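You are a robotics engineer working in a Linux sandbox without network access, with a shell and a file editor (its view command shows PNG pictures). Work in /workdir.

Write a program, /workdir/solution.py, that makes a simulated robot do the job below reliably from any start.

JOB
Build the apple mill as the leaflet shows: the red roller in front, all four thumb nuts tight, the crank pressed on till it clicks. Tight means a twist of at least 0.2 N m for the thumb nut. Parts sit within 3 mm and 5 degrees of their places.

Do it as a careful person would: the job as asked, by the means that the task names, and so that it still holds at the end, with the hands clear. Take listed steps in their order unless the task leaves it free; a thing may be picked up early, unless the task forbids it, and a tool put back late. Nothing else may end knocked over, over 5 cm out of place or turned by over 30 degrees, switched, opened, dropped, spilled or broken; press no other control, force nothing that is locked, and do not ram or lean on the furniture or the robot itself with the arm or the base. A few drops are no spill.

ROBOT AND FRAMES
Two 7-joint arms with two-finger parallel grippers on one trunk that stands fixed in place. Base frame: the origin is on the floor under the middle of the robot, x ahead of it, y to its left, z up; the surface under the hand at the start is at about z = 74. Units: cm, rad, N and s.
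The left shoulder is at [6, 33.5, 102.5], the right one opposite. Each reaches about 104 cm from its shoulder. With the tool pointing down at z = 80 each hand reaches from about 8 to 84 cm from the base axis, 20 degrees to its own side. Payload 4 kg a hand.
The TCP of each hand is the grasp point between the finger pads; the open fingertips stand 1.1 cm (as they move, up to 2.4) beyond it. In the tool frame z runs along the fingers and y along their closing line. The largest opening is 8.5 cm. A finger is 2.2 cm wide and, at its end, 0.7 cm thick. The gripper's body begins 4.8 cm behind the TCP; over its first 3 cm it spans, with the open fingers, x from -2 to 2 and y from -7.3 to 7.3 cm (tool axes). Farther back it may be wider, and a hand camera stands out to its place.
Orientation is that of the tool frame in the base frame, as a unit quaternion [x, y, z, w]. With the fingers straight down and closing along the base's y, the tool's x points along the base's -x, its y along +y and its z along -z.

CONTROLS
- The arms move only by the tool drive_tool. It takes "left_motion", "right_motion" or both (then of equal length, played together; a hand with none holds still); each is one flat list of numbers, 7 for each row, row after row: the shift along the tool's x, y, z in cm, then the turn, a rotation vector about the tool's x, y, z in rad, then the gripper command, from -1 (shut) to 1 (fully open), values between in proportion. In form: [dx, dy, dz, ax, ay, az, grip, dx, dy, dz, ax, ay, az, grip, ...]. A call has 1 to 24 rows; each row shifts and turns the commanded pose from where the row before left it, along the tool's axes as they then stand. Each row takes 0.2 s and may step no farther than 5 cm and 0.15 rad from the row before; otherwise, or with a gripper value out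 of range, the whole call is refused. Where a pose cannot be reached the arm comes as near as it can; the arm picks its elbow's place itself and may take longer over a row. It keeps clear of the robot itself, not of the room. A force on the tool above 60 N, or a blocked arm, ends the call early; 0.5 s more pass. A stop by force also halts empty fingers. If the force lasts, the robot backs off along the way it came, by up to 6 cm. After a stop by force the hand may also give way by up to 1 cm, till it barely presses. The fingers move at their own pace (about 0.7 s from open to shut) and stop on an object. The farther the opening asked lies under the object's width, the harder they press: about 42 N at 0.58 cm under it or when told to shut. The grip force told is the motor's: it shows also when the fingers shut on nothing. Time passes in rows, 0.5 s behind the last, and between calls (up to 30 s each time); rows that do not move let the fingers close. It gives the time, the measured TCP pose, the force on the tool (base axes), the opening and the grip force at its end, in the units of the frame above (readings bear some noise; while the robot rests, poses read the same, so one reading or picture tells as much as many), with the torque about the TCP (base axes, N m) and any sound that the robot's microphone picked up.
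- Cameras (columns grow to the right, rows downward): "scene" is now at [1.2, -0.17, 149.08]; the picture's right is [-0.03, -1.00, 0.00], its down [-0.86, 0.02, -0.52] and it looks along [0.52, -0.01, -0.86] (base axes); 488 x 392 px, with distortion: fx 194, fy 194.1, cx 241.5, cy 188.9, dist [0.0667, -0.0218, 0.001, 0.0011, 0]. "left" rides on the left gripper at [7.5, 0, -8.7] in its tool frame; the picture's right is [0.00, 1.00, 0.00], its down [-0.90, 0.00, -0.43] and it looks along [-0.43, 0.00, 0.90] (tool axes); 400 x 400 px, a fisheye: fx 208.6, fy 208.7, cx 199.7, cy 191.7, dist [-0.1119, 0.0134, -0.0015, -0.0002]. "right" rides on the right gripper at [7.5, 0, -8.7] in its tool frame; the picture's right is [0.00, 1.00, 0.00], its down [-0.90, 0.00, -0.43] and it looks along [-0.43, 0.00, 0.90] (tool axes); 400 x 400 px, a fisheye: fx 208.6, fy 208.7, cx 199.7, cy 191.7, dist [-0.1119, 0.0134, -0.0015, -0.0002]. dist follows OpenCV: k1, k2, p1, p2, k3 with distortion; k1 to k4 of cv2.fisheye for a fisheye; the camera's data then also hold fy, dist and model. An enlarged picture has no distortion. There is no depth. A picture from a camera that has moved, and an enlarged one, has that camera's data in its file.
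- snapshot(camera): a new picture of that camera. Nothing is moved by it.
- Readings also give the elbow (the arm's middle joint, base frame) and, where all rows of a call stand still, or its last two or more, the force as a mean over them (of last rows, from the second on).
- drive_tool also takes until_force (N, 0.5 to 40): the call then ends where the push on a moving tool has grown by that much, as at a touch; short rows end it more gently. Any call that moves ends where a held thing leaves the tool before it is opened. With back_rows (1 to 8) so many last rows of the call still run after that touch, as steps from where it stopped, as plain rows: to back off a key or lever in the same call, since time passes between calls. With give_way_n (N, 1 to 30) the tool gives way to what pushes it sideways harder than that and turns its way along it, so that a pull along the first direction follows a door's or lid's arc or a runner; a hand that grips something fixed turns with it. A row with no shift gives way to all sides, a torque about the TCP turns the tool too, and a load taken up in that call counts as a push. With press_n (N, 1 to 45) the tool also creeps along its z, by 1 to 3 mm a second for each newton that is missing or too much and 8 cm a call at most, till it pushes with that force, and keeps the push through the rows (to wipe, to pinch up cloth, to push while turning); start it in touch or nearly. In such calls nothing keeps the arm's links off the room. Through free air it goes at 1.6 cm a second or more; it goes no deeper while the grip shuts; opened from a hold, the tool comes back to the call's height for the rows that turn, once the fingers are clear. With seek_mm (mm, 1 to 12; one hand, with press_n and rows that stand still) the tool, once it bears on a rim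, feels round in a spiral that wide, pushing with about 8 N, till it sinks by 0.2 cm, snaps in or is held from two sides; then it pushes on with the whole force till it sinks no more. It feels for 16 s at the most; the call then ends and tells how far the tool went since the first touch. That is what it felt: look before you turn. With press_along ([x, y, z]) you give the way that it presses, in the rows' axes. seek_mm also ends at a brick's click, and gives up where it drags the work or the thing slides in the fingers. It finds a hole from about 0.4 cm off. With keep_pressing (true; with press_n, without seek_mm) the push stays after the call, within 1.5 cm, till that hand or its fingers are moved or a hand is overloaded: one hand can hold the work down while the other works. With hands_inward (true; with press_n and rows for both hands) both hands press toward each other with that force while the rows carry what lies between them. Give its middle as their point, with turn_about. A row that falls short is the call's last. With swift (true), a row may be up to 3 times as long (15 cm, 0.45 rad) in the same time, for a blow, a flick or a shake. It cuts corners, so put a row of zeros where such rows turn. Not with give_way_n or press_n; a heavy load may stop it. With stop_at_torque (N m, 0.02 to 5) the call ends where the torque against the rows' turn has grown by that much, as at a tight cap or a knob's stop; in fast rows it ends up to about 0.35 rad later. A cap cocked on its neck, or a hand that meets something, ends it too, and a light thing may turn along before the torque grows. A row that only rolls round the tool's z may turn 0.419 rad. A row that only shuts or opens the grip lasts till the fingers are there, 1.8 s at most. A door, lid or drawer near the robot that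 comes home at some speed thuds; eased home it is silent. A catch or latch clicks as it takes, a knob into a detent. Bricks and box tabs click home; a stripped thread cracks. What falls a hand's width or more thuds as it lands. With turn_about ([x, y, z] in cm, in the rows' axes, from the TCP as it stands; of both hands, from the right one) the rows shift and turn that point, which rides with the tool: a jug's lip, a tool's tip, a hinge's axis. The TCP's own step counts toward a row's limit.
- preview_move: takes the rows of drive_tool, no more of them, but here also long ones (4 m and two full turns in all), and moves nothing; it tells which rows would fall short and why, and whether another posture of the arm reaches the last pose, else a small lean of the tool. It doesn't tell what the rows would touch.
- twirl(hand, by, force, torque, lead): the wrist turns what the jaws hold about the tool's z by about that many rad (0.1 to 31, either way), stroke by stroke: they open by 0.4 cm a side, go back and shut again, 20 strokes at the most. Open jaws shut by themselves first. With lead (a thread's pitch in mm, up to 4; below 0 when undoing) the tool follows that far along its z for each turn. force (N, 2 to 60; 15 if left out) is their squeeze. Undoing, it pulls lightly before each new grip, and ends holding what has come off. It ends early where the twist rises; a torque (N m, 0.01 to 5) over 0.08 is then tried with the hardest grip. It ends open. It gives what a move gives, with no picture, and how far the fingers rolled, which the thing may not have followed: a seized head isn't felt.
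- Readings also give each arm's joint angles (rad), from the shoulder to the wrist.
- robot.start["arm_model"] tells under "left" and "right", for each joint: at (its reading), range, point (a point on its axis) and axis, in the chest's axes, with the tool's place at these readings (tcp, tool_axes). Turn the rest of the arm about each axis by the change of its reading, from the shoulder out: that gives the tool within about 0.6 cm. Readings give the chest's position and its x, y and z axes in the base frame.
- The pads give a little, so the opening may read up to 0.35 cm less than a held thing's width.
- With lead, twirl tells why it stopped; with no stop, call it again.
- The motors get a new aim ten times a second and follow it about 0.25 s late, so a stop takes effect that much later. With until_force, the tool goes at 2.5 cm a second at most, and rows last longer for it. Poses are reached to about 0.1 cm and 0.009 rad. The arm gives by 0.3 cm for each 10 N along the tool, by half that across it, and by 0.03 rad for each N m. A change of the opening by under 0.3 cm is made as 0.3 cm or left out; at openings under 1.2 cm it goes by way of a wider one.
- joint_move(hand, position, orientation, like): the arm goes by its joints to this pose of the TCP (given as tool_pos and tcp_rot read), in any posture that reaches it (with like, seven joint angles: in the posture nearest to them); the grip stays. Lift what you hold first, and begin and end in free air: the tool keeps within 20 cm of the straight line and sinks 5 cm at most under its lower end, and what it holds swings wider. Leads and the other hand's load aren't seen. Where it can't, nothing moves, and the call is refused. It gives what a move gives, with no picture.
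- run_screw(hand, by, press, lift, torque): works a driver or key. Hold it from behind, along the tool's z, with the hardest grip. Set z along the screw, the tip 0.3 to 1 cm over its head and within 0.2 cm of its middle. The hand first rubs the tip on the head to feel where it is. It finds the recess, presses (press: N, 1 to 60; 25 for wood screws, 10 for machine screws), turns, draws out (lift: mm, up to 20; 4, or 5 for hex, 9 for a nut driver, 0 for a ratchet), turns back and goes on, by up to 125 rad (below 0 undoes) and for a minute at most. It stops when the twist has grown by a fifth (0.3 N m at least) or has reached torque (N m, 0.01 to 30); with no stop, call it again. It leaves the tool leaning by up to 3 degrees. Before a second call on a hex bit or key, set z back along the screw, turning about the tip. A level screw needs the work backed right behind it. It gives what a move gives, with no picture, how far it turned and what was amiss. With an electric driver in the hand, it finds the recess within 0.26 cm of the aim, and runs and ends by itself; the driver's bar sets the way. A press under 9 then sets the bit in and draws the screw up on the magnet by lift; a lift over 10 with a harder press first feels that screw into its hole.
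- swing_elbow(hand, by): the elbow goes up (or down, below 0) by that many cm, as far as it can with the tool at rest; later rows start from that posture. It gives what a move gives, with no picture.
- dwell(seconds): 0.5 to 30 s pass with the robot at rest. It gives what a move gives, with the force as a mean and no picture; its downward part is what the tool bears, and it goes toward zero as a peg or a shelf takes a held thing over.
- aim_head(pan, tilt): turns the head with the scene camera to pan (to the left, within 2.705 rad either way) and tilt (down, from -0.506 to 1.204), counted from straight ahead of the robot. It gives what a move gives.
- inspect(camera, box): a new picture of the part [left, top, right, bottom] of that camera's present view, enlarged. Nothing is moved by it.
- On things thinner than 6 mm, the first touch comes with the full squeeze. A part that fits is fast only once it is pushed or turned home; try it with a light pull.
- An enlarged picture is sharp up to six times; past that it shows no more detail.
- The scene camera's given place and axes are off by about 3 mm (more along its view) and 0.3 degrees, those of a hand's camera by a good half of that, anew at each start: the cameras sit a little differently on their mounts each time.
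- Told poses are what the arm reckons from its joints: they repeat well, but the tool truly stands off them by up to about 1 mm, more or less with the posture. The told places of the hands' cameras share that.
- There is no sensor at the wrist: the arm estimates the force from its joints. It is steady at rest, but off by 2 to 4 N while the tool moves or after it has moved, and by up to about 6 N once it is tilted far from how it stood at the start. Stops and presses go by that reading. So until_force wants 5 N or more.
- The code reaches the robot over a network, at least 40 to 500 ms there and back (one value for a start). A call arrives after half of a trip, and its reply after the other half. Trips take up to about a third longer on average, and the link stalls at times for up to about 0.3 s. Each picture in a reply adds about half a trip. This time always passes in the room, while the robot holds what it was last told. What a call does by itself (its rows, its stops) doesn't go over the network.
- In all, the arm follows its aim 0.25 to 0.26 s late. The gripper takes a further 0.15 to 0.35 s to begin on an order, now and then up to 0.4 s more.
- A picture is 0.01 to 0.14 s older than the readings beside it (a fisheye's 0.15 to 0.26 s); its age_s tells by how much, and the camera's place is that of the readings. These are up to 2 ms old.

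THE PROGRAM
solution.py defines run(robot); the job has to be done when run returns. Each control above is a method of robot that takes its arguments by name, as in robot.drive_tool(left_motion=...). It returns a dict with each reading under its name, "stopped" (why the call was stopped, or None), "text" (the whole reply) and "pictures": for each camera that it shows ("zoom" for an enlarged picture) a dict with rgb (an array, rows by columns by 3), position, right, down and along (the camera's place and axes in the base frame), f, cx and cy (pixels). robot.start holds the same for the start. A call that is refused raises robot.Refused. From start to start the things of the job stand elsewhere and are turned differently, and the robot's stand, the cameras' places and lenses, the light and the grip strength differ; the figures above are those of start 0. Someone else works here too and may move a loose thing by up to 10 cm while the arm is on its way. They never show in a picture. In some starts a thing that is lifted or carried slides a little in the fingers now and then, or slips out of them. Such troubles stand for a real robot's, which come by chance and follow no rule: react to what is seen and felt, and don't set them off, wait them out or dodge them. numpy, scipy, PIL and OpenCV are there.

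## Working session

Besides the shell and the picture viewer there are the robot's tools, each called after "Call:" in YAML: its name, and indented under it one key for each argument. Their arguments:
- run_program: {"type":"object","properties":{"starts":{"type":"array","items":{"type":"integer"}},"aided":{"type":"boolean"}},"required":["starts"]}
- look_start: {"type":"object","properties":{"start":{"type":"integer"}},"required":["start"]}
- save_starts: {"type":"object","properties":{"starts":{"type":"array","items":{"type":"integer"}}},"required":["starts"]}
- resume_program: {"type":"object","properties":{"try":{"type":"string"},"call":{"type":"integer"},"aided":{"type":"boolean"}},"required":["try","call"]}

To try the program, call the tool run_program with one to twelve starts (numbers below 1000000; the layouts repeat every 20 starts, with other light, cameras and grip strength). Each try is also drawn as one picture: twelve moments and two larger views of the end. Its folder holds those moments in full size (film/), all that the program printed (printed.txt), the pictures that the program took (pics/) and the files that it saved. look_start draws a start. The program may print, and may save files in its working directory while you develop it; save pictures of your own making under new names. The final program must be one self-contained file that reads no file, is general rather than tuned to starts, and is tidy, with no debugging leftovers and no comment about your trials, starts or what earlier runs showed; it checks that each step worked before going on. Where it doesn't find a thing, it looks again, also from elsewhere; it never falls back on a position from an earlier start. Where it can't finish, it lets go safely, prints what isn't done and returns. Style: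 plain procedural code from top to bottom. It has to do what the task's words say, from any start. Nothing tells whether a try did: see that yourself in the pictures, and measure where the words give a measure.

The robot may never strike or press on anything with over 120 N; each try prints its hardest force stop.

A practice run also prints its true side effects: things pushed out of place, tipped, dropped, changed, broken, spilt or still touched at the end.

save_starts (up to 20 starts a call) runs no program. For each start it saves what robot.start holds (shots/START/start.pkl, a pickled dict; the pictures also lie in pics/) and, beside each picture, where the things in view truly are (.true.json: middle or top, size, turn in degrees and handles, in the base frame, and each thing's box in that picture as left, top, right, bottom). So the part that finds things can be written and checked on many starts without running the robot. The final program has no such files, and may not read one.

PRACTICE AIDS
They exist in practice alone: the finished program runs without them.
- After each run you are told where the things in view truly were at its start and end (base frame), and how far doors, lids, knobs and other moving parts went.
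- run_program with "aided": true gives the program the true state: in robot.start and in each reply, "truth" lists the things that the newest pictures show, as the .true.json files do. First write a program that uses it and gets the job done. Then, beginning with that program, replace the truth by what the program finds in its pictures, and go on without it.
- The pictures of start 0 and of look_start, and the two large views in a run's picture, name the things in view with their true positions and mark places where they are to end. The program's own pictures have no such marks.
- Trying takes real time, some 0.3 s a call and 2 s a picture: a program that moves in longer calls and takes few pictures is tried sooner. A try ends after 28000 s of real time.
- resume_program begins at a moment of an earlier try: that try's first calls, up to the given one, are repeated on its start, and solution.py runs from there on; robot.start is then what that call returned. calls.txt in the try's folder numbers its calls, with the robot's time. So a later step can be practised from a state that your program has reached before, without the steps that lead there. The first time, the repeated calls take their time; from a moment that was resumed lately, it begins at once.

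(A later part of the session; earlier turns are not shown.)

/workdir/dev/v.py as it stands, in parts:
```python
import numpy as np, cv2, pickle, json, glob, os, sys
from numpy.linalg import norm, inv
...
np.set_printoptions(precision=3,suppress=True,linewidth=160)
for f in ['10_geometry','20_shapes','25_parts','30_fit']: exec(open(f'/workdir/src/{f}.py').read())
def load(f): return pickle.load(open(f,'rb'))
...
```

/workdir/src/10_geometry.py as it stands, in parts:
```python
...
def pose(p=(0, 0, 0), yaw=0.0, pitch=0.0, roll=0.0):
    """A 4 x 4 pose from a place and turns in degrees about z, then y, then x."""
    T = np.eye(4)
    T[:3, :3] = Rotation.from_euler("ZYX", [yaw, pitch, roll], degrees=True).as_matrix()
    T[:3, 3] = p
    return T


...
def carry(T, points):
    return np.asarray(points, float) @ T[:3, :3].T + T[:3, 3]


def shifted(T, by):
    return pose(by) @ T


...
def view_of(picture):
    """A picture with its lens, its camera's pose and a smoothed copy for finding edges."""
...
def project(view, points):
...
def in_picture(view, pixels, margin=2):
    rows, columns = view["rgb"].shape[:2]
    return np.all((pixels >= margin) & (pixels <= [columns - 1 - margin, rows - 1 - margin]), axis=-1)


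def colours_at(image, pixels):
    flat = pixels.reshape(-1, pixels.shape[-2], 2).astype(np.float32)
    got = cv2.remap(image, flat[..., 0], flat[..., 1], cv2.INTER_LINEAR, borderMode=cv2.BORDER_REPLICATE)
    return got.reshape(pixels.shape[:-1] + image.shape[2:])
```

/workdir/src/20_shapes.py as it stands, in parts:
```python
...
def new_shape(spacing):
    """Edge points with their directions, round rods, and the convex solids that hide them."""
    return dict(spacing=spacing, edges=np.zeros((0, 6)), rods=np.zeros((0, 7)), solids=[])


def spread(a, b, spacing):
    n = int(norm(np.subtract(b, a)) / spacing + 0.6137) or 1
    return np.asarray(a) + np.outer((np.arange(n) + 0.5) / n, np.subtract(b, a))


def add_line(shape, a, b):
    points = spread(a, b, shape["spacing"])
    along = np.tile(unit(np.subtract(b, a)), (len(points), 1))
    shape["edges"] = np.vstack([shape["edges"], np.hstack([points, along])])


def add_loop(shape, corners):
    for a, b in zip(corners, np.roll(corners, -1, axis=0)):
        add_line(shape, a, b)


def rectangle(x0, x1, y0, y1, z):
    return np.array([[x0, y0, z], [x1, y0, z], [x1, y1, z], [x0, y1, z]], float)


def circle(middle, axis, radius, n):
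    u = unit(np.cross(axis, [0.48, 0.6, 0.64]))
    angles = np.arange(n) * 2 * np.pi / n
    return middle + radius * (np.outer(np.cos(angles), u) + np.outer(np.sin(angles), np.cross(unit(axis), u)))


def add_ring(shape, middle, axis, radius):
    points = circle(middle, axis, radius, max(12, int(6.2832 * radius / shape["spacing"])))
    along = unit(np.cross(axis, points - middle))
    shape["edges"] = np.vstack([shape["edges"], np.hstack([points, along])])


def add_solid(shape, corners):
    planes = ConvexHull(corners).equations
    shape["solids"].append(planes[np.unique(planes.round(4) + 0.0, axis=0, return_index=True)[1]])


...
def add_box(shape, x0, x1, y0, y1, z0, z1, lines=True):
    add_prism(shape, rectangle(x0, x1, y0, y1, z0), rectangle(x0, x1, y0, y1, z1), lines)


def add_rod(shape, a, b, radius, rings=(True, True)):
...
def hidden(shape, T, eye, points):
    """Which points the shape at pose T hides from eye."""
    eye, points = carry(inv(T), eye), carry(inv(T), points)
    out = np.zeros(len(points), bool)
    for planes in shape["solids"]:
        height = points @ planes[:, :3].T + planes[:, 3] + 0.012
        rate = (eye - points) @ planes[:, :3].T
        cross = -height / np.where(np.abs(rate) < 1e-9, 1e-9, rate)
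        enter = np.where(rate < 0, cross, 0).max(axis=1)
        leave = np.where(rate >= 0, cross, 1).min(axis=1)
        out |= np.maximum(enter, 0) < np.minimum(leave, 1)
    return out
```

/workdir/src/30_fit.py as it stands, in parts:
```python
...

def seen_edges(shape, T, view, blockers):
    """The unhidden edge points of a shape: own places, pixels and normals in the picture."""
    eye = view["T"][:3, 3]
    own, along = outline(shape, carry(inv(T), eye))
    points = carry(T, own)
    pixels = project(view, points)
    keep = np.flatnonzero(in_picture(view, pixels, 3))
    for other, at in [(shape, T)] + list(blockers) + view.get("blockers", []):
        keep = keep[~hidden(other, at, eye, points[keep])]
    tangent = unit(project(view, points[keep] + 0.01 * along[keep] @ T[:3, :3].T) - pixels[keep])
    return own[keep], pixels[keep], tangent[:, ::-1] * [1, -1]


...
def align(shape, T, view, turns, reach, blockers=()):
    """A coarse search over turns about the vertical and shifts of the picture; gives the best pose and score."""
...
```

View /workdir/pics/a.png

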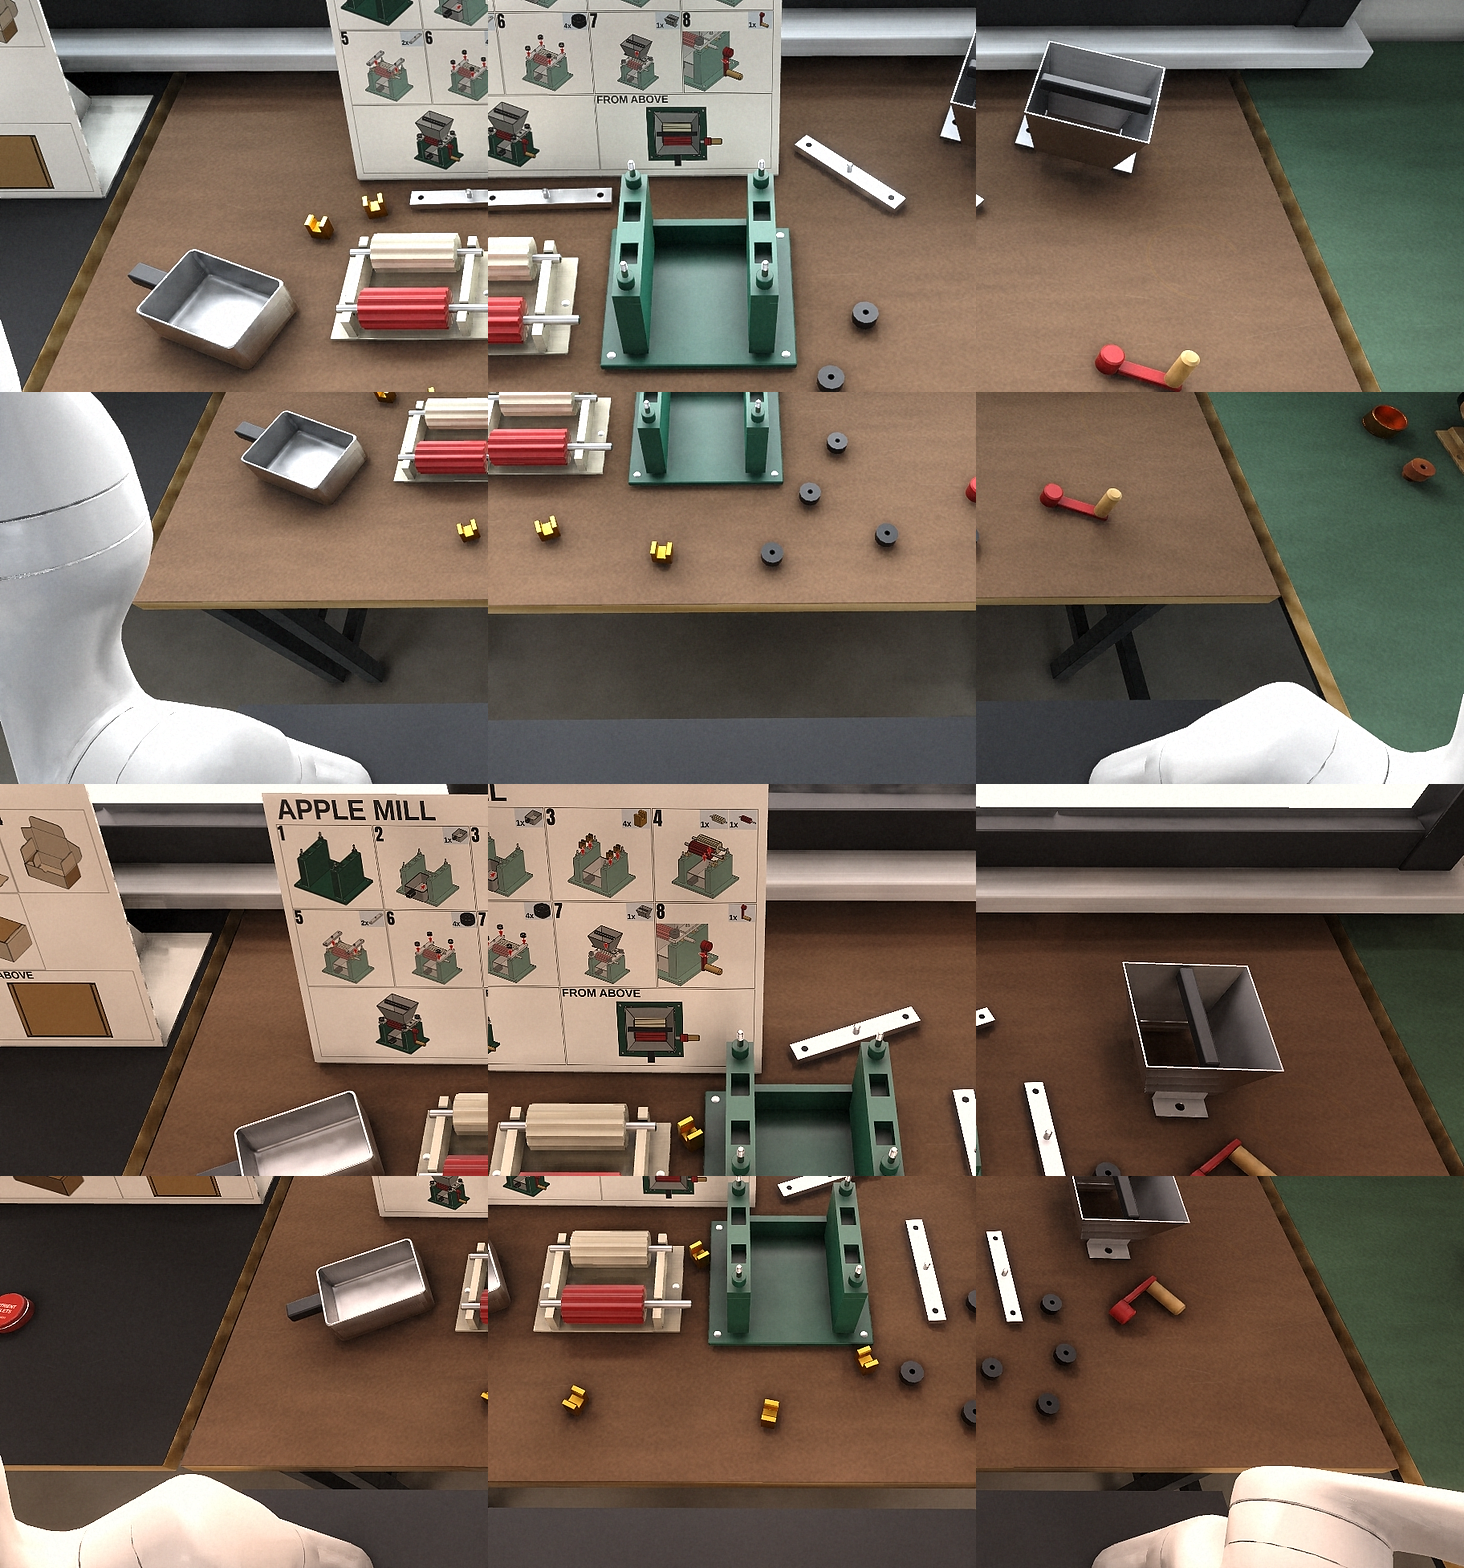

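```bash
cd /workdir; python3 - <<'EOF'
import re
s=open('src/20_shapes.py').read()
s=s.replace('''    """Edge points with their directions, round rods, and the convex solids that hide them."""
    return dict(spacing=spacing, edges=np.zeros((0, 6)), rods=np.zeros((0, 7)), solids=[])''','''    """Edge points with their directions, round rods, convex solids, and points on the solids' edges."""
    return dict(spacing=spacing, edges=np.zeros((0, 6)), rods=np.zeros((0, 7)), solids=[], skin=np.zeros((0, 3)))''')
s=s.replace('''    planes = ConvexHull(corners).equations
    shape["solids"].append(planes[np.unique(planes.round(4) + 0.0, axis=0, return_index=True)[1]])
''','''    corners = np.asarray(corners, float)
    hull = ConvexHull(corners)
    planes = hull.equations[np.unique(hull.equations.round(4) + 0.0, axis=0, return_index=True)[1]]
    on_plane = np.abs(corners @ planes[:, :3].T + planes[:, 3]) < 1e-3
    pairs = np.argwhere(np.triu(on_plane.astype(int) @ on_plane.T.astype(int), 1) >= 2)
    shape["skin"] = np.vstack([shape["skin"], corners] + [spread(corners[i], corners[j], 0.5) for i, j in pairs])
    shape["solids"].append(dict(planes=planes, corners=corners, low=corners.min(axis=0), high=corners.max(axis=0)))
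''')
s=s.replace('''    for planes in shape["solids"]:
        height''','''    for solid in shape["solids"]:
        planes = solid["planes"]
        height''')
s+='''

def nearest(shape, points, limit):
    """How far the nearest of these points, in the shape's own axes, stays from it; limit at the most."""
    least = limit
    for solid in shape["solids"]:
        close = points[np.all((points > solid["low"] - least) & (points < solid["high"] + least), axis=1)]
        if len(close):
            least = min(least, max((close @ solid["planes"][:, :3].T + solid["planes"][:, 3]).max(axis=1).min(), 0.0))
    return least


def near_points(points, shape, limit):
    low, high = shape["skin"].min(axis=0) - limit, shape["skin"].max(axis=0) + limit
    return points[np.all((points > low) & (points < high), axis=1)]


def gap_between(one, at, other, other_at, limit):
    """The clearance between two shapes, limit at the most."""
    if norm(at[:3, 3] - other_at[:3, 3]) > one["radius"] + other["radius"] + limit:
        return limit
    relative = inv(other_at) @ at
    limit = nearest(other, near_points(carry(relative, one["skin"]), other, limit), limit)
    return nearest(one, near_points(carry(inv(relative), other["skin"]), one, limit), limit)


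def finished(shape, **facts):
    corners = np.vstack([solid["corners"] for solid in shape["solids"]])
    return dict(shape, corners=corners, radius=norm(corners, axis=1).max(), **facts)
'''
open('src/20_shapes.py','w').write(s)
EOF
cat > src/25_parts.py <<'EOF'
# ---------------------------------------------------------------- the parts, in their axes as they sit in the mill

UP = np.array([0.0, 0.0, 1.0])


def frame_shape():
    s = new_shape(0.25)
    add_box(s, -9, 9, -10, 10, 0, 0.8, lines=False)
    add_loop(s, rectangle(-8.95, 8.95, -9.95, 9.95, 0.75))
    add_box(s, 6.7, 7.7, -5.1, 5.1, 0.8, 3.8)
    for side in (-1, 1):
        add_box(s, -7.53, 7.53, side * 5.1, side * 7.7, 0.8, 11.0)
        for end in (-1, 1):
            add_loop(s, rectangle(end * 1.35, end * 3.85, side * 5.55, side * 7.25, 11.0))
            add_rod(s, (end * 6.2, side * 6.4, 11.0), (end * 6.2, side * 6.4, 12.25), 0.79)
            add_rod(s, (end * 6.2, side * 6.4, 12.25), (end * 6.2, side * 6.4, 14.1), 0.3, (False, False))
    return finished(s, colour="green", level=6.0, period=360, rests=[pose()])


def rack_shape():
    s = new_shape(0.3)
    add_box(s, -6.15, 6.15, -8.9, 8.9, 0, 0.55)
    for side in (-1, 1):
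        for x0, x1 in ((-6.0, -4.5), (-3.3, 3.3), (4.5, 6.0)):
            add_box(s, x0, x1, side * 5.9, side * 6.9, 0.55, 3.6)
    return finished(s)


def leaflet_shape():
    s = new_shape(0.5)
    face = np.array([[0, -21, 0.2], [0, 21, 0.2], [19.0, 21, 26.5], [19.0, -21, 26.5]])
    add_solid(s, np.vstack([face, face[2:] * [1, 1, 0]]))
    add_loop(s, face)
    return finished(s, colour="bright", level=0.0, period=360, rests=[pose()], patches=[face])


def rounded(half_x, half_y, radius, z):
    angles = np.radians([0, 45, 90, 90, 135, 180, 180, 225, 270, 270, 315, 360])
    signs = np.repeat([(1, 1), (-1, 1), (-1, -1), (1, -1)], 3, axis=0)
    flat = signs * [half_x - radius, half_y - radius] + radius * np.column_stack([np.cos(angles), np.sin(angles)])
    return np.column_stack([flat, np.full(12, z)])


def add_walls(shape, foot, rim, thickness):
    for i in range(len(rim)):
        outer = np.array([foot[i - 1], foot[i], rim[i - 1], rim[i]])
        add_solid(shape, np.vstack([outer, outer - thickness * np.sign(outer) * [1, 1, 0]]))


def pan_shape():
    s = new_shape(0.25)
    rim = rounded(6.5, 4.8, 0.7, 4.85)
    corners = [0, 2, 3, 5, 6, 8, 9, 11]
    add_walls(s, rounded(6.4, 4.7, 0.7, 0)[corners], rim[corners], 0.2)
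    add_box(s, -6.2, 6.2, -4.5, 4.5, 0, 0.2, lines=False)
    add_loop(s, rim)
    add_box(s, -10.97, -6.5, -0.97, 0.97, 2.8, 4.37)
    return finished(s, colour="grey", level=4.8, period=360, rests=[pose()], patches=[rim, s["solids"][-1]["corners"]])


def block_shape():
    s = new_shape(0.1)
    half = [(1.19, 0), (1.19, 2.59), (0.69, 2.59), (0.545, 2.44), (0.545, 1.4)]
    face = np.array([(x, 0.785, z) for x, z in half + [(-x, z) for x, z in half[::-1]]])
    back = face * [1, -1, 1]
    add_loop(s, face)
    add_loop(s, back)
    for a, b in zip(face, back):
        add_line(s, a, b)
    add_box(s, -1.19, 1.19, -0.785, 0.785, 0, 1.4, lines=False)
    for horn in (slice(0, 5), slice(5, 10)):
        add_solid(s, np.vstack([face[horn], back[horn]]))
    rests = [pose(), pose((0, 1.3, 0.8), roll=90), pose((-1.3, 0, 1.2), pitch=90), pose((0, 0, 2.6), roll=180)]
    return finished(s, colour="brass", level=1.6, period=180, rests=rests)


def roller_shape(colour, right_end):
    s = new_shape(0.2)
    add_rod(s, (0, -4.77, 0), (0, 4.77, 0), 2.3)
    add_rod(s, (0, 4.77, 0), (0, 7.75, 0), 0.49, (False, True))
    add_rod(s, (0, -4.77, 0), (0, right_end, 0), 0.49, (False, True))
    return finished(s, colour=colour, level=2.7, period=180 if colour == "bright" else 360,
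                    rests=[pose((0, 0, 2.25))], patches=[s["solids"][0]["corners"]])


def bar_shape():
    s = new_shape(0.15)
    add_box(s, -7.5, 7.5, -1.1, 1.1, 0, 0.8)
    add_rod(s, (0, 0, 0.8), (0, 0, 1.95), 0.39, (False, False))
    for end in (-1, 1):
        add_ring(s, np.array([end * 6.2, 0, 0.8]), UP, 0.345)
    return finished(s, colour="bright", level=0.8, period=180, rests=[pose()])


def nut_shape():
    s = new_shape(0.1)
    add_rod(s, (0, 0, 0.45), (0, 0, 1.66), 1.33)
    add_rod(s, (0, 0, 0), (0, 0, 0.45), 0.8, (True, False))
    for z in (0, 1.66):
        add_ring(s, z * UP, UP, 0.33)
    rests = [pose(), pose((0, 1.05, 1.3), roll=90), pose((0, 0, 1.66), roll=180)]
    return finished(s, colour="dark", level=1.4, period=0, rests=rests)


def hopper_shape():
    s = new_shape(0.25)
    foot, rim = rectangle(-3.95, 3.95, -5.07, 5.07, 0.9), rectangle(-7.15, 7.15, -7.53, 7.53, 9.52)
    add_walls(s, foot, rim, 0.12)
    add_loop(s, rim)
    add_loop(s, rim - 0.14 * np.sign(rim) * [1, 1, 0])
    add_loop(s, foot)
    for a, b in zip(foot, rim):
        add_line(s, a, b)
    add_box(s, -0.68, 0.68, -6.88, 6.88, 8.0, 9.4)
    for side in (-1, 1):
        add_box(s, -3, 3, side * 5.3, side * 7.7, 0, 0.35)
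        add_ring(s, np.array([0, side * 6.4, 0.35]), UP, 0.5)
    return finished(s, colour="grey", level=9.5, period=180, rests=[pose()], patches=[rim])


def crank_shape():
    s = new_shape(0.12)
    add_rod(s, (0, 0, 0), (0, -2.2, 0), 1.295)
    add_box(s, 1.15, 7.97, -0.76, -0.02, -0.72, 0.72)
    patches = [solid["corners"] for solid in s["solids"]]
    add_rod(s, (6.9, -0.76, 0), (6.9, -5.72, 0), 0.95)
    add_ring(s, np.zeros(3), (0, 1, 0), 0.67)
    add_ring(s, np.array([0, -2.4, 0]), (0, 1, 0), 1.08)
    rests = [pose((0, 0, 1.3), pitch=2.9), pose((0, 0, 1.3), pitch=2.9, roll=180), pose(roll=-90)]
    rests = [rest @ pose((-3, 0, 0)) @ pose((3, 0, 0)) for rest in rests]
    return finished(s, colour="red", level=1.2, period=360, rests=rests, patches=patches)


SHAPES = {"frame": frame_shape(), "rack": rack_shape(), "leaflet": leaflet_shape(), "pan": pan_shape(),
          "block": block_shape(), "white roller": roller_shape("bright", -7.75),
          "red roller": roller_shape("red", -10.45), "bar": bar_shape(), "nut": nut_shape(),
          "hopper": hopper_shape(), "crank": crank_shape()}


def fingertip(gap):
    """How far the fingertips stand beyond the TCP at this opening."""
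    return 2.4 - 5.7 * (1 - np.sqrt(1 - ((gap / 2 - 0.6) / 5.7) ** 2))


@lru_cache(maxsize=None)
def gripper_shape(gap):
    """The hand with its camera and wrist, in the tool's axes."""
    s = new_shape(0.5)
    tip, half = fingertip(gap), gap / 2
    for side in (-1, 1):
        add_box(s, -1.1, 1.1, side * half, side * (half + 0.75), tip - 3.8, tip, lines=False)
        add_box(s, -0.9, 0.9, side * (half + 0.7), side * (half + 1.35), tip - 3.8, tip - 0.6, lines=False)
        link = [(half + 0.05, tip - 3.8), (half + 1.4, tip - 3.6), (half + 3.1, tip - 4.4),
                (6.2 + 0.13 * gap, tip - 9.0), (4.0, -10.0), (half * 0.45 + 0.05, -6.0)]
        add_solid(s, [(x * (1.45 if z > tip - 5 else 2.0), side * y, z) for y, z in link for x in (-1, 1)])
    add_solid(s, [(x, side * y, z) for x in (-2, 2) for side in (-1, 1) for y, z in ((2.4, -4.8), (4.2, -8), (3.8, -10.5))])
    add_solid(s, np.vstack([circle(z * UP, UP, r, 10) for z, r in ((-10.0, 4.0), (-16.0, 4.9), (-35.0, 4.9))]))
    add_box(s, -5.5, -2.9, -1.8, 1.8, -12.1, -8.3, lines=False)
    sight = list(s["solids"])
    add_box(s, 3.5, 9.6, -1.3, 1.3, -12.5, -8.2, lines=False)
    add_box(s, 3.5, 7.7, -4.7, 4.7, -16.2, -13.6, lines=False)
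    return finished(s, sight=dict(solids=sight))
EOF
sed -i '/rest @ pose((-3, 0, 0))/d' src/25_parts.py
cat > src/40_find.py <<'EOF'
# ---------------------------------------------------------------- finding parts

def ramp(values, low, high):
    return np.clip((values - low) / (high - low), 0, 1)


def table_colour(view, middle):
    """The colour of the bare table in a picture."""
    grid = np.mgrid[-24:34:1.0, -58:58:1.0].reshape(2, -1).T
    pixels = project(view, np.column_stack([grid, np.zeros(len(grid))]) + middle)
    colours = np.log(colours_at(view["image"], pixels[in_picture(view, pixels)][None])[0] + 4)
    redness = colours[:, 0] - colours[:, 2]
    low, high = np.percentile(redness, [55, 90])
    return np.exp(np.median(colours[(redness >= low) & (redness <= high)], axis=0))


def colour_mask(view, colour):
    """How much each pixel looks like this colour, judged against the table's."""
    red, green, blue = np.log((view["image"] + 4) / view["table"]).transpose(2, 0, 1)
    warm, yellow = red - green, green - blue
    if colour == "green":
        return ramp(-warm, 0.5, 0.7)
    if colour == "red":
        return ramp(warm, 0.25, 0.5) * ramp(-yellow, -0.25, -0.05)
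    if colour == "brass":
        return ramp(yellow, 0.2, 0.45)
    grey = ramp(-warm - yellow, 0.12, 0.3) * ramp(warm, -0.7, -0.55)
    if colour == "bright":
        return grey * ramp(green, 0.0, 0.35)
    if colour == "dark":
        return np.maximum(grey * ramp(-green, -0.7, -0.4), ramp(-green, 0.9, 1.3) * ramp(-yellow, -0.15, 0))
    return grey


def paint(canvas, polygons):
    for polygon in polygons:
        hull = cv2.convexHull(np.clip(polygon * 8, -1e5, 1e5).astype(np.int32))
        cv2.fillConvexPoly(canvas, hull, 1.0, cv2.LINE_8, 3)
    return canvas


def patches_of(shape):
    return shape.get("patches") or [solid["corners"] for solid in shape["solids"]]


def covered(view, things):
    """The pixels that these things take up."""
    canvas = np.zeros(view["rgb"].shape[:2], np.float32)
    for shape, T in things:
        ahead = [c for c in (carry(T, solid["corners"]) for solid in shape["solids"])
                 if (carry(inv(view["T"]), c)[:, 2] > 0.5).any()]
        paint(canvas, [project(view, corners) for corners in ahead])
    return canvas


def colour_match(shape, T, view, mask, known):
    """The share of a shape's pixels that have its colour, less part of that share around it."""
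    inside = paint(np.zeros_like(mask), [project(view, carry(T, patch)) for patch in patches_of(shape)])
    width = int(0.5 * view["f"] / norm(T[:3, 3] - view["T"][:3, 3])) + 2
    whole = cv2.dilate(covered(view, [(shape, T)]), np.ones((3, 3), np.uint8))
    around = (cv2.dilate(whole, np.ones((2 * width + 1,) * 2, np.uint8)) - whole) * (1 - known)
    inside *= 1 - known
    return (mask * inside).sum() / (inside.sum() + 20) - 0.6 * (mask * around).sum() / (around.sum() + 20)


def silhouette_peaks(shape, rest, view, mask, middle, half):
    """Where on the table, and turned how, a resting shape covers the colour mask best."""
    scale = 3.0 if shape["radius"] < 4 else 2.0 if shape["radius"] < 9 else 1.0
    level, eye = middle[2] + shape["level"], view["T"][:3, 3]
    pad = int((shape["radius"] + 2.5) * scale)
    xs, ys = [c + np.arange(-int(h * scale) - pad, int(h * scale) + pad + 1) / scale for c, h in zip(middle, half)]
    grid = np.stack(np.broadcast_arrays(xs[None, :], ys[:, None], level), axis=-1)
    pixels = project(view, grid.reshape(-1, 3)).reshape(len(ys), len(xs), 2)
    flat = colours_at(cv2.GaussianBlur(mask, (0, 0), 1.0), pixels) * in_picture(view, pixels).astype(np.float32)
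    period = shape["period"] if rest[2, 2] > 0.9 or rest[2, 2] < -0.9 else 360
    turns = np.arange(0, max(period, 1), 30 if shape["radius"] < 4 else 7.5)
    scores = []
    for turn in turns:
        corners = [carry(pose(middle, turn) @ rest, patch) - eye for patch in patches_of(shape)]
        outlines = [(eye + c * (level - eye[2]) / c[:, 2:] - middle)[:, :2] * scale + pad for c in corners]
        inside = paint(np.zeros((2 * pad + 1,) * 2, np.float32), outlines)
        around = cv2.dilate(inside, np.ones((5, 5), np.uint8)) - inside
        scores.append(cv2.matchTemplate(flat, inside / inside.sum() - 0.8 * around / around.sum(), cv2.TM_CCORR))
    best, which = np.max(scores, axis=0), np.argmax(scores, axis=0)
    peaks = np.argwhere((best > 0.3) & (best >= cv2.dilate(best, np.ones((7, 7), np.uint8))))
    peaks = sorted(peaks, key=lambda peak: -best[tuple(peak)])[:7]
    return [pose((xs[j + pad], ys[i + pad], middle[2]), turns[which[i, j]]) @ rest for i, j in peaks]


def resting_slack(T, shift, height, turn, lean):
    """The slack of a thing that rests on the table, put in its own axes."""
    upright = T[2, :3] ** 2
    return np.r_[shift + (height - shift) * upright, lean + (turn - lean) * upright]


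def onto_level(T, view, z):
    """The pose slid along the camera's ray till its origin has this height."""
    ray = T[:3, 3] - view["T"][:3, 3]
    return shifted(T, ray * (z - T[2, 3]) / ray[2])


def settle_on_table(shape, T, view, mask, known, blockers):
    """Refines a rough resting pose; gives the pose and how well it matches."""
    pixels_per_cm = view["f"] / norm(T[:3, 3] - view["T"][:3, 3])
    turns = [0] if shape["period"] == 0 and abs(T[2, 2]) > 0.9 else np.arange(-24, 25, 8) if shape["radius"] < 4 else np.arange(-7.5, 8, 2.5)
    start, _ = align(shape, T, view, turns, min(pixels_per_cm * (0.4 + 0.1 * shape["radius"]), 18), blockers)
    start = onto_level(start, view, T[2, 3])
    T, edges, count = fit(shape, start, [view], resting_slack(start, 1.0, 0.01, 0.3, 0.001), blockers, (5, 3, 2))
    share = count / len(seen_edges(shape, T, dict(view, blockers=[], rgb=WIDE, cx=view["cx"] + 2000, cy=view["cy"] + 2000), [])[0])
    return T, min(edges + 0.25, 1.0) * colour_match(shape, T, view, mask, known) * min(1.0, share / 0.7), edges


WIDE = np.empty((4400, 4400, 0))


def detect(kind, view, middle, half, blockers, rests=None):
    """The resting poses of a kind of part within half of middle in a picture, with scores, the best first."""
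    shape = SHAPES[kind]
    known = covered(view, list(blockers) + view.get("blockers", []))
    mask = colour_mask(view, shape["colour"]) * (1 - known)
    found = []
    for rest in rests or shape["rests"]:
        for T in silhouette_peaks(shape, rest, view, mask, np.asarray(middle, float), half):
            T, score, edges = settle_on_table(shape, T, view, mask, known, blockers)
            found.append((score, T, edges))
    return sorted(found, key=lambda item: -item[0])
EOF
sed -i "s/'25_parts','30_fit'\]/'25_parts','30_fit','40_find']/; s/^import numpy as np, cv2/from functools import lru_cache\nimport numpy as np, cv2/" dev/v.py
cat > dev/t3.py <<'EOF'
from v import *
import time
NM={'pulp pan':'pan','bearing block':'block','drive roller':'red roller','idle roller':'white roller','clamp bar':'bar','apple hopper':'hopper','thumb nut':'nut','mill crank':'crank','mill leaflet':'leaflet'}
def truth(s):
    T={}
    for c in ('scene','left','right'):
        for t in json.load(open(f'/workdir/shots/{s%20}/pics/000_{c}.true.json'))['things']: T[(t['name'],tuple(t['centre']))]=t
    return [dict(t,kind=NM[t['name']]) for t in T.values()]
def centre(kind,T):
    c=SHAPES[kind]['corners']; return carry(T,(c.min(0)+c.max(0))/2)
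if __name__=='__main__':
  ims=[]
  for s in (0,1,2,3,5,6,7,9):
    P=[view_of(p) for p in load(f'/workdir/runs/007_start{s}/survey.pkl')]; tr=truth(s)
    idle=[t for t in tr if t['kind']=='white roller'][0]['centre']; F=pose((idle[0]-2.9,idle[1]-22.5,74))
    lf=[t for t in tr if t['kind']=='leaflet'][0]; L=pose((*lf['centre'][:2],74),lf['yaw']+90)@pose((-9.55,0,0))
    rack=pose((idle[0]-3.9,idle[1],74))
    bl=[(SHAPES['frame'],F),(SHAPES['leaflet'],L),(SHAPES['rack'],rack),(SHAPES['red roller'],rack@pose((-3.9,0,3.1))),(SHAPES['white roller'],rack@pose((3.9,0,3.1)))]
    for v in P: v['table']=table_colour(v,F[:3,3])
    print('start',s,np.round([v['table'] for v in P[1:]]).tolist())
    if s in (1,3,5):
        v=P[5];v2=P[3]
        ims.append(np.hstack([np.hstack([w['rgb'][...,::-1],(np.dstack([colour_mask(w,c) for c in ('bright','green','red')])*255).astype(np.uint8),(np.dstack([colour_mask(w,c) for c in ('dark','brass','grey')])*255).astype(np.uint8)]) for w in ([P[5]] if s==1 else [P[1]] if s==3 else [P[4]])]))
    for kind in ('pan','block','bar','nut','hopper','crank'):
        t0=time.time(); out=[]
        for v,mid in zip(P[1:],[(x,y,74) for x in (32,69) for y in (-46,0,46)]):
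            out+=[r for r in detect(kind,v,mid,(20,25),bl) if abs(r[1][1,3]-F[1,3])<59 and -25<r[1][0,3]-F[0,3]<36]
        out.sort(key=lambda r:-r[0]); kept=[]
        for r in out:
            if all(norm(centre(kind,r[1])-centre(kind,k[1]))>2 for k in kept): kept.append(r)
        line=[]
        for sc,T,e in kept[:7]:
            d=min(norm(centre(kind,T)[:2]-t['centre'][:2]) for t in tr if t['kind']==kind)
            line.append(f"{sc:.2f}/{e:.2f}"+(f"({d:.1f})" if d<2.5 else '(X)')+('' if T[2,2]>.9 else '~'))
        print('  ',kind,f'{time.time()-t0:.1f}s',' '.join(line))
  cv2.imwrite('/workdir/pics/a.png',np.vstack(ims))
EOF
cd dev; python3 t3.py
```

```text
start 0 [[107.0, 85.0, 67.0], [136.0, 109.0, 88.0], [122.0, 98.0, 78.0], [112.0, 90.0, 71.0], [125.0, 101.0, 81.0], [135.0, 109.0, 88.0]]
   pan 1.2s 0.98/0.95(0.4) 0.52/0.45(X) 0.17/0.23(X)
   block 0.7s 0.91/0.89(0.3)~ 0.85/0.83(0.2) 0.84/0.82(0.3) 0.60/0.79(0.3)
   bar 0.9s 0.90/0.88(0.2) 0.83/0.77(0.2) 0.34/0.43(X)
   nut 2.0s 0.89/0.92(0.3) 0.87/0.89(0.2) 0.87/0.86(0.2) 0.87/0.86(0.2) 0.54/0.46(X)~ 0.53/0.58(X)~ 0.53/0.44(X)~
   hopper 2.2s 0.78/0.88(0.3) 0.43/0.36(X) 0.37/0.29(X) 0.35/0.27(X) 0.22/0.21(X) 0.13/0.13(X)
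   crank 0.6s 0.83/0.83(0.2) 0.43/0.45(X)~ 0.36/0.50(1.8)~ 0.13/0.33(2.2)~
start 1 [[110.0, 74.0, 52.0], [119.0, 82.0, 58.0], [118.0, 81.0, 58.0], [93.0, 62.0, 44.0], [115.0, 81.0, 59.0], [120.0, 84.0, 61.0]]
   pan 1.1s 0.98/0.98(0.4) 0.62/0.55(X) 0.31/0.29(X)
   block 0.6s 0.88/0.92(0.2)~ 0.78/0.72(0.4) 0.72/0.71(0.5) 0.51/0.51(0.3)~
   bar 1.3s 0.81/0.71(0.4) 0.80/0.90(0.5) 0.53/0.43(X) 0.52/0.52(X) 0.43/0.54(X)
   nut 2.0s 0.92/0.85(0.5) 0.91/0.80(0.4) 0.90/0.86(0.3) 0.89/0.76(0.4) 0.60/0.55(X)~ 0.48/0.69(X)~ 0.42/0.48(X)~
   hopper 2.2s 0.84/0.80(0.7) 0.39/0.33(X) 0.33/0.28(X) 0.29/0.23(X) 0.28/0.32(X) 0.21/0.27(X)
   crank 0.3s 0.93/0.82(0.7) 0.53/0.46(X)~ 0.50/0.42(2.2)~
start 2 [[116.0, 86.0, 65.0], [125.0, 95.0, 71.0], [115.0, 86.0, 64.0], [115.0, 86.0, 65.0], [118.0, 91.0, 70.0], [131.0, 99.0, 75.0]]
   pan 1.1s 0.97/0.86(1.2) 0.50/0.39(X) 0.32/0.37(X) 0.24/0.23(X) 0.24/0.23(X) 0.12/0.21(X) 0.10/0.18(X)
   block 0.7s 0.86/0.76(0.6) 0.81/0.72(0.6) 0.76/0.70(0.9) 0.63/0.90(1.0)~ 0.16/0.47(1.6)~
   bar 1.1s 0.85/0.79(0.4) 0.80/0.81(0.7) 0.47/0.58(X) 0.42/0.47(X) 0.38/0.57(X) 0.28/0.30(X) 0.25/0.29(X)
   nut 1.8s 0.91/0.88(0.6) 0.90/0.88(0.6) 0.90/0.88(0.6) 0.88/0.81(0.5) 0.50/0.64(X)~ 0.47/0.44(X)~ 0.47/0.63(X)~
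   hopper 2.0s 0.73/0.77(1.0) 0.19/0.15(X)
   crank 0.4s 0.90/0.85(0.6) 0.55/0.51(2.5)~ 0.39/0.39(X)~
start 3 [[125.0, 87.0, 61.0], [145.0, 102.0, 74.0], [120.0, 83.0, 58.0], [100.0, 70.0, 50.0], [114.0, 84.0, 62.0], [140.0, 100.0, 74.0]]
   pan 1.2s 0.99/0.97(1.0) 0.53/0.62(X) 0.24/0.25(X) 0.20/0.28(X) 0.06/0.09(X)
   block 0.7s 0.87/0.83(0.6) 0.87/0.86(0.7) 0.86/0.76(0.8)~ 0.85/0.75(0.6)
   bar 1.2s 0.85/0.72(0.3) 0.81/0.85(0.6) 0.49/0.71(X) 0.39/0.49(X) 0.28/0.36(X) 0.10/0.32(X)
   nut 1.9s 0.85/0.84(0.3) 0.85/0.90(0.4) 0.82/0.91(0.3) 0.82/0.93(0.2) 0.50/0.49(X) 0.44/0.52(X) 0.44/0.57(X)~
   hopper 2.3s 0.88/0.83(0.4) 0.35/0.32(X) 0.34/0.34(X) 0.19/0.19(X) 0.14/0.06(X)
   crank 0.4s 0.94/0.82(0.1) 0.46/0.40(X)~ 0.37/0.39(1.4)~
start 5 [[79.0, 60.0, 43.0], [99.0, 77.0, 55.0], [86.0, 65.0, 47.0], [98.0, 77.0, 54.0], [95.0, 74.0, 52.0], [105.0, 82.0, 58.0]]
   pan 1.1s 0.99/0.97(0.6) 0.64/0.63(X) 0.54/0.49(X) 0.17/0.27(X) 0.12/0.18(X)
   block 0.5s 0.87/0.86(0.5) 0.86/0.72(0.5) 0.84/0.87(0.5)
   bar 1.0s 0.90/0.80(0.7) 0.87/0.74(0.5) 0.51/0.57(X) 0.50/0.43(X) 0.34/0.49(X) 0.24/0.40(X) 0.21/0.29(X)
   nut 1.9s 0.91/0.78(0.5) 0.90/0.83(0.6) 0.89/0.76(0.6) 0.88/0.78(0.6) 0.53/0.42(X)~ 0.42/0.48(X)~ 0.40/0.41(X)
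   hopper 2.2s 0.87/0.79(0.8) 0.34/0.25(X) 0.23/0.20(X) 0.16/0.16(X) 0.12/0.13(X) 0.10/0.12(X) 0.10/0.06(X)
   crank 0.4s 0.83/0.82(0.7) 0.46/0.44(X)~ 0.38/0.43(X)~
start 6 [[129.0, 102.0, 81.0], [158.0, 126.0, 103.0], [151.0, 120.0, 98.0], [119.0, 96.0, 76.0], [132.0, 107.0, 86.0], [134.0, 108.0, 87.0]]
   pan 1.2s 0.99/0.99(0.5) 0.53/0.53(X) 0.27/0.32(X) 0.18/0.39(X) 0.14/0.24(X)
   block 0.7s 0.74/0.85(0.5) 0.64/0.86(0.5) 0.62/0.91(0.4) 0.49/0.82(0.9)~ 0.32/0.73(X)~
   bar 1.0s 0.76/0.89(0.9) 0.63/0.86(0.6) 0.44/0.71(X) 0.36/0.44(X) 0.21/0.36(X) 0.17/0.28(X)
   nut 1.8s 0.90/0.93(0.6) 0.89/0.94(0.6) 0.88/0.89(0.6) 0.87/0.92(0.7) 0.48/0.41(X)~ 0.47/0.57(X) 0.45/0.54(X)~
   hopper 2.1s 0.76/0.88(0.9) 0.54/0.42(X) 0.53/0.45(X) 0.32/0.35(X) 0.28/0.29(X) 0.28/0.29(X) 0.28/0.33(X)
   crank 0.4s 0.81/0.81(0.8)~ 0.48/0.44(X)~ 0.41/0.47(1.8)
start 7 [[114.0, 92.0, 69.0], [143.0, 117.0, 91.0], [122.0, 99.0, 75.0], [119.0, 98.0, 76.0], [121.0, 103.0, 81.0], [124.0, 104.0, 82.0]]
   pan 1.2s 0.99/0.98(0.5) 0.60/0.62(X) 0.23/0.32(X) 0.14/0.28(X)
   block 0.6s 0.91/0.88(0.8) 0.87/0.80(0.6) 0.86/0.89(0.6) 0.86/0.86(0.5)
   bar 1.0s 0.89/0.95(0.7) 0.75/0.95(0.6) 0.44/0.50(X)
   nut 1.9s 0.90/0.88(0.6) 0.88/0.90(0.7) 0.86/0.93(0.5) 0.86/0.92(0.6) 0.51/0.69(X)~ 0.51/0.47(X)~ 0.47/0.47(X)~
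   hopper 2.3s 0.89/0.86(0.7) 0.32/0.29(X) 0.32/0.19(X) 0.30/0.24(X) 0.23/0.24(X) 0.21/0.28(X)
   crank 0.4s 0.80/0.81(0.6)~ 0.34/0.38(0.6)~ 0.26/0.43(2.2)
start 9 [[102.0, 84.0, 68.0], [144.0, 120.0, 101.0], [120.0, 98.0, 80.0], [125.0, 105.0, 88.0], [129.0, 110.0, 93.0], [138.0, 116.0, 98.0]]
   pan 1.2s 0.98/0.98(0.5) 0.53/0.46(X) 0.32/0.31(X) 0.25/0.31(X) 0.22/0.27(X) 0.21/0.27(X) 0.20/0.25(X)
   block 0.7s 0.79/0.85(0.7) 0.73/0.81(0.8) 0.71/0.94(0.7) 0.68/0.81(0.8)
   bar 0.9s 0.82/0.90(0.7) 0.79/0.88(0.8) 0.44/0.44(X) 0.39/0.54(X) 0.29/0.39(X) 0.24/0.36(X)
   nut 1.8s 0.92/0.90(0.8) 0.91/0.90(0.8) 0.89/0.83(0.8) 0.89/0.94(0.7) 0.57/0.47(X)~ 0.56/0.81(X)~ 0.46/0.58(X)~
   hopper 2.0s 0.87/0.77(0.9) 0.43/0.36(X) 0.41/0.33(X) 0.40/0.32(X) 0.37/0.41(X) 0.37/0.21(X) 0.25/0.34(X)
   crank 0.5s 0.88/0.86(0.9) 0.51/0.40(X)~ 0.48/0.47(X)~
```

View /workdir/pics/a.png

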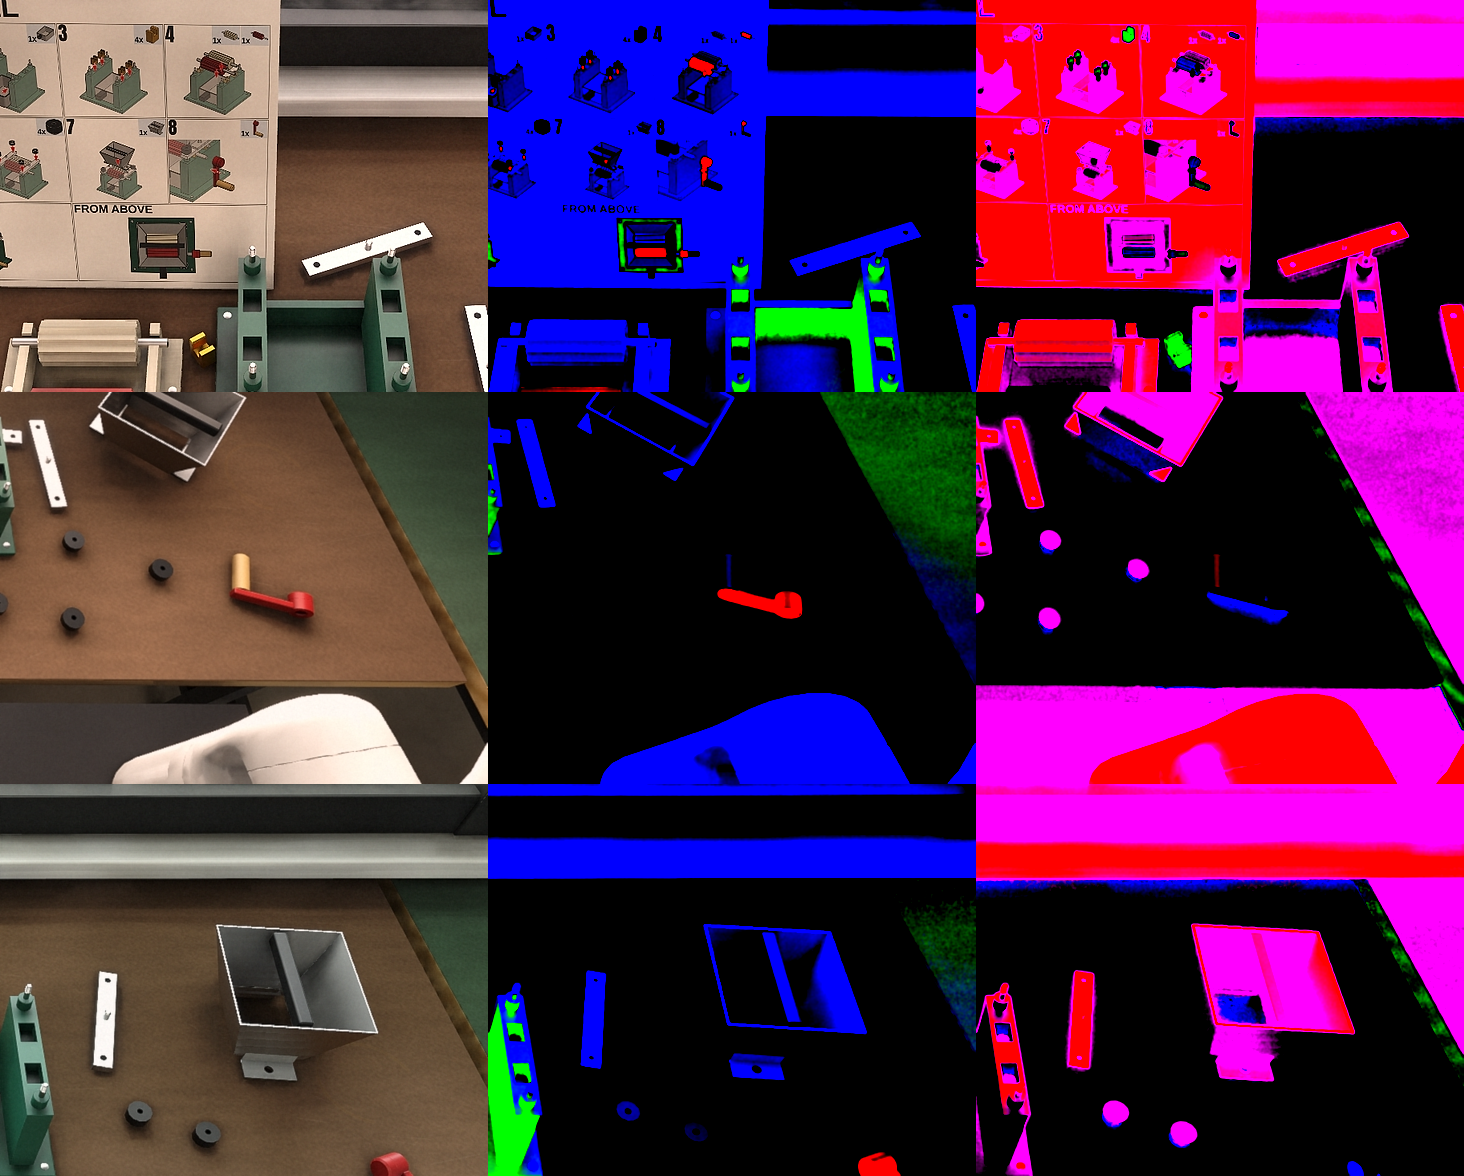

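```bash
cd /workdir; ls src dev runs; wc -l src/*
```

```text
dev:
fit1.py
fit2.py
geo.py
lib0.py
mont.py
t1.py
t2.py
t3.py
v.py

runs:
002_start1
003_start0
004_start0
005_start0
006_start0
007_start0
007_start1
007_start2
007_start3
007_start4
007_start5
007_start6
007_start7
007_start8
007_start9

src:
10_geometry.py
20_shapes.py
25_parts.py
30_fit.py
40_find.py
   73 src/10_geometry.py
  122 src/20_shapes.py
  161 src/25_parts.py
   85 src/30_fit.py
  126 src/40_find.py
  567 total
```

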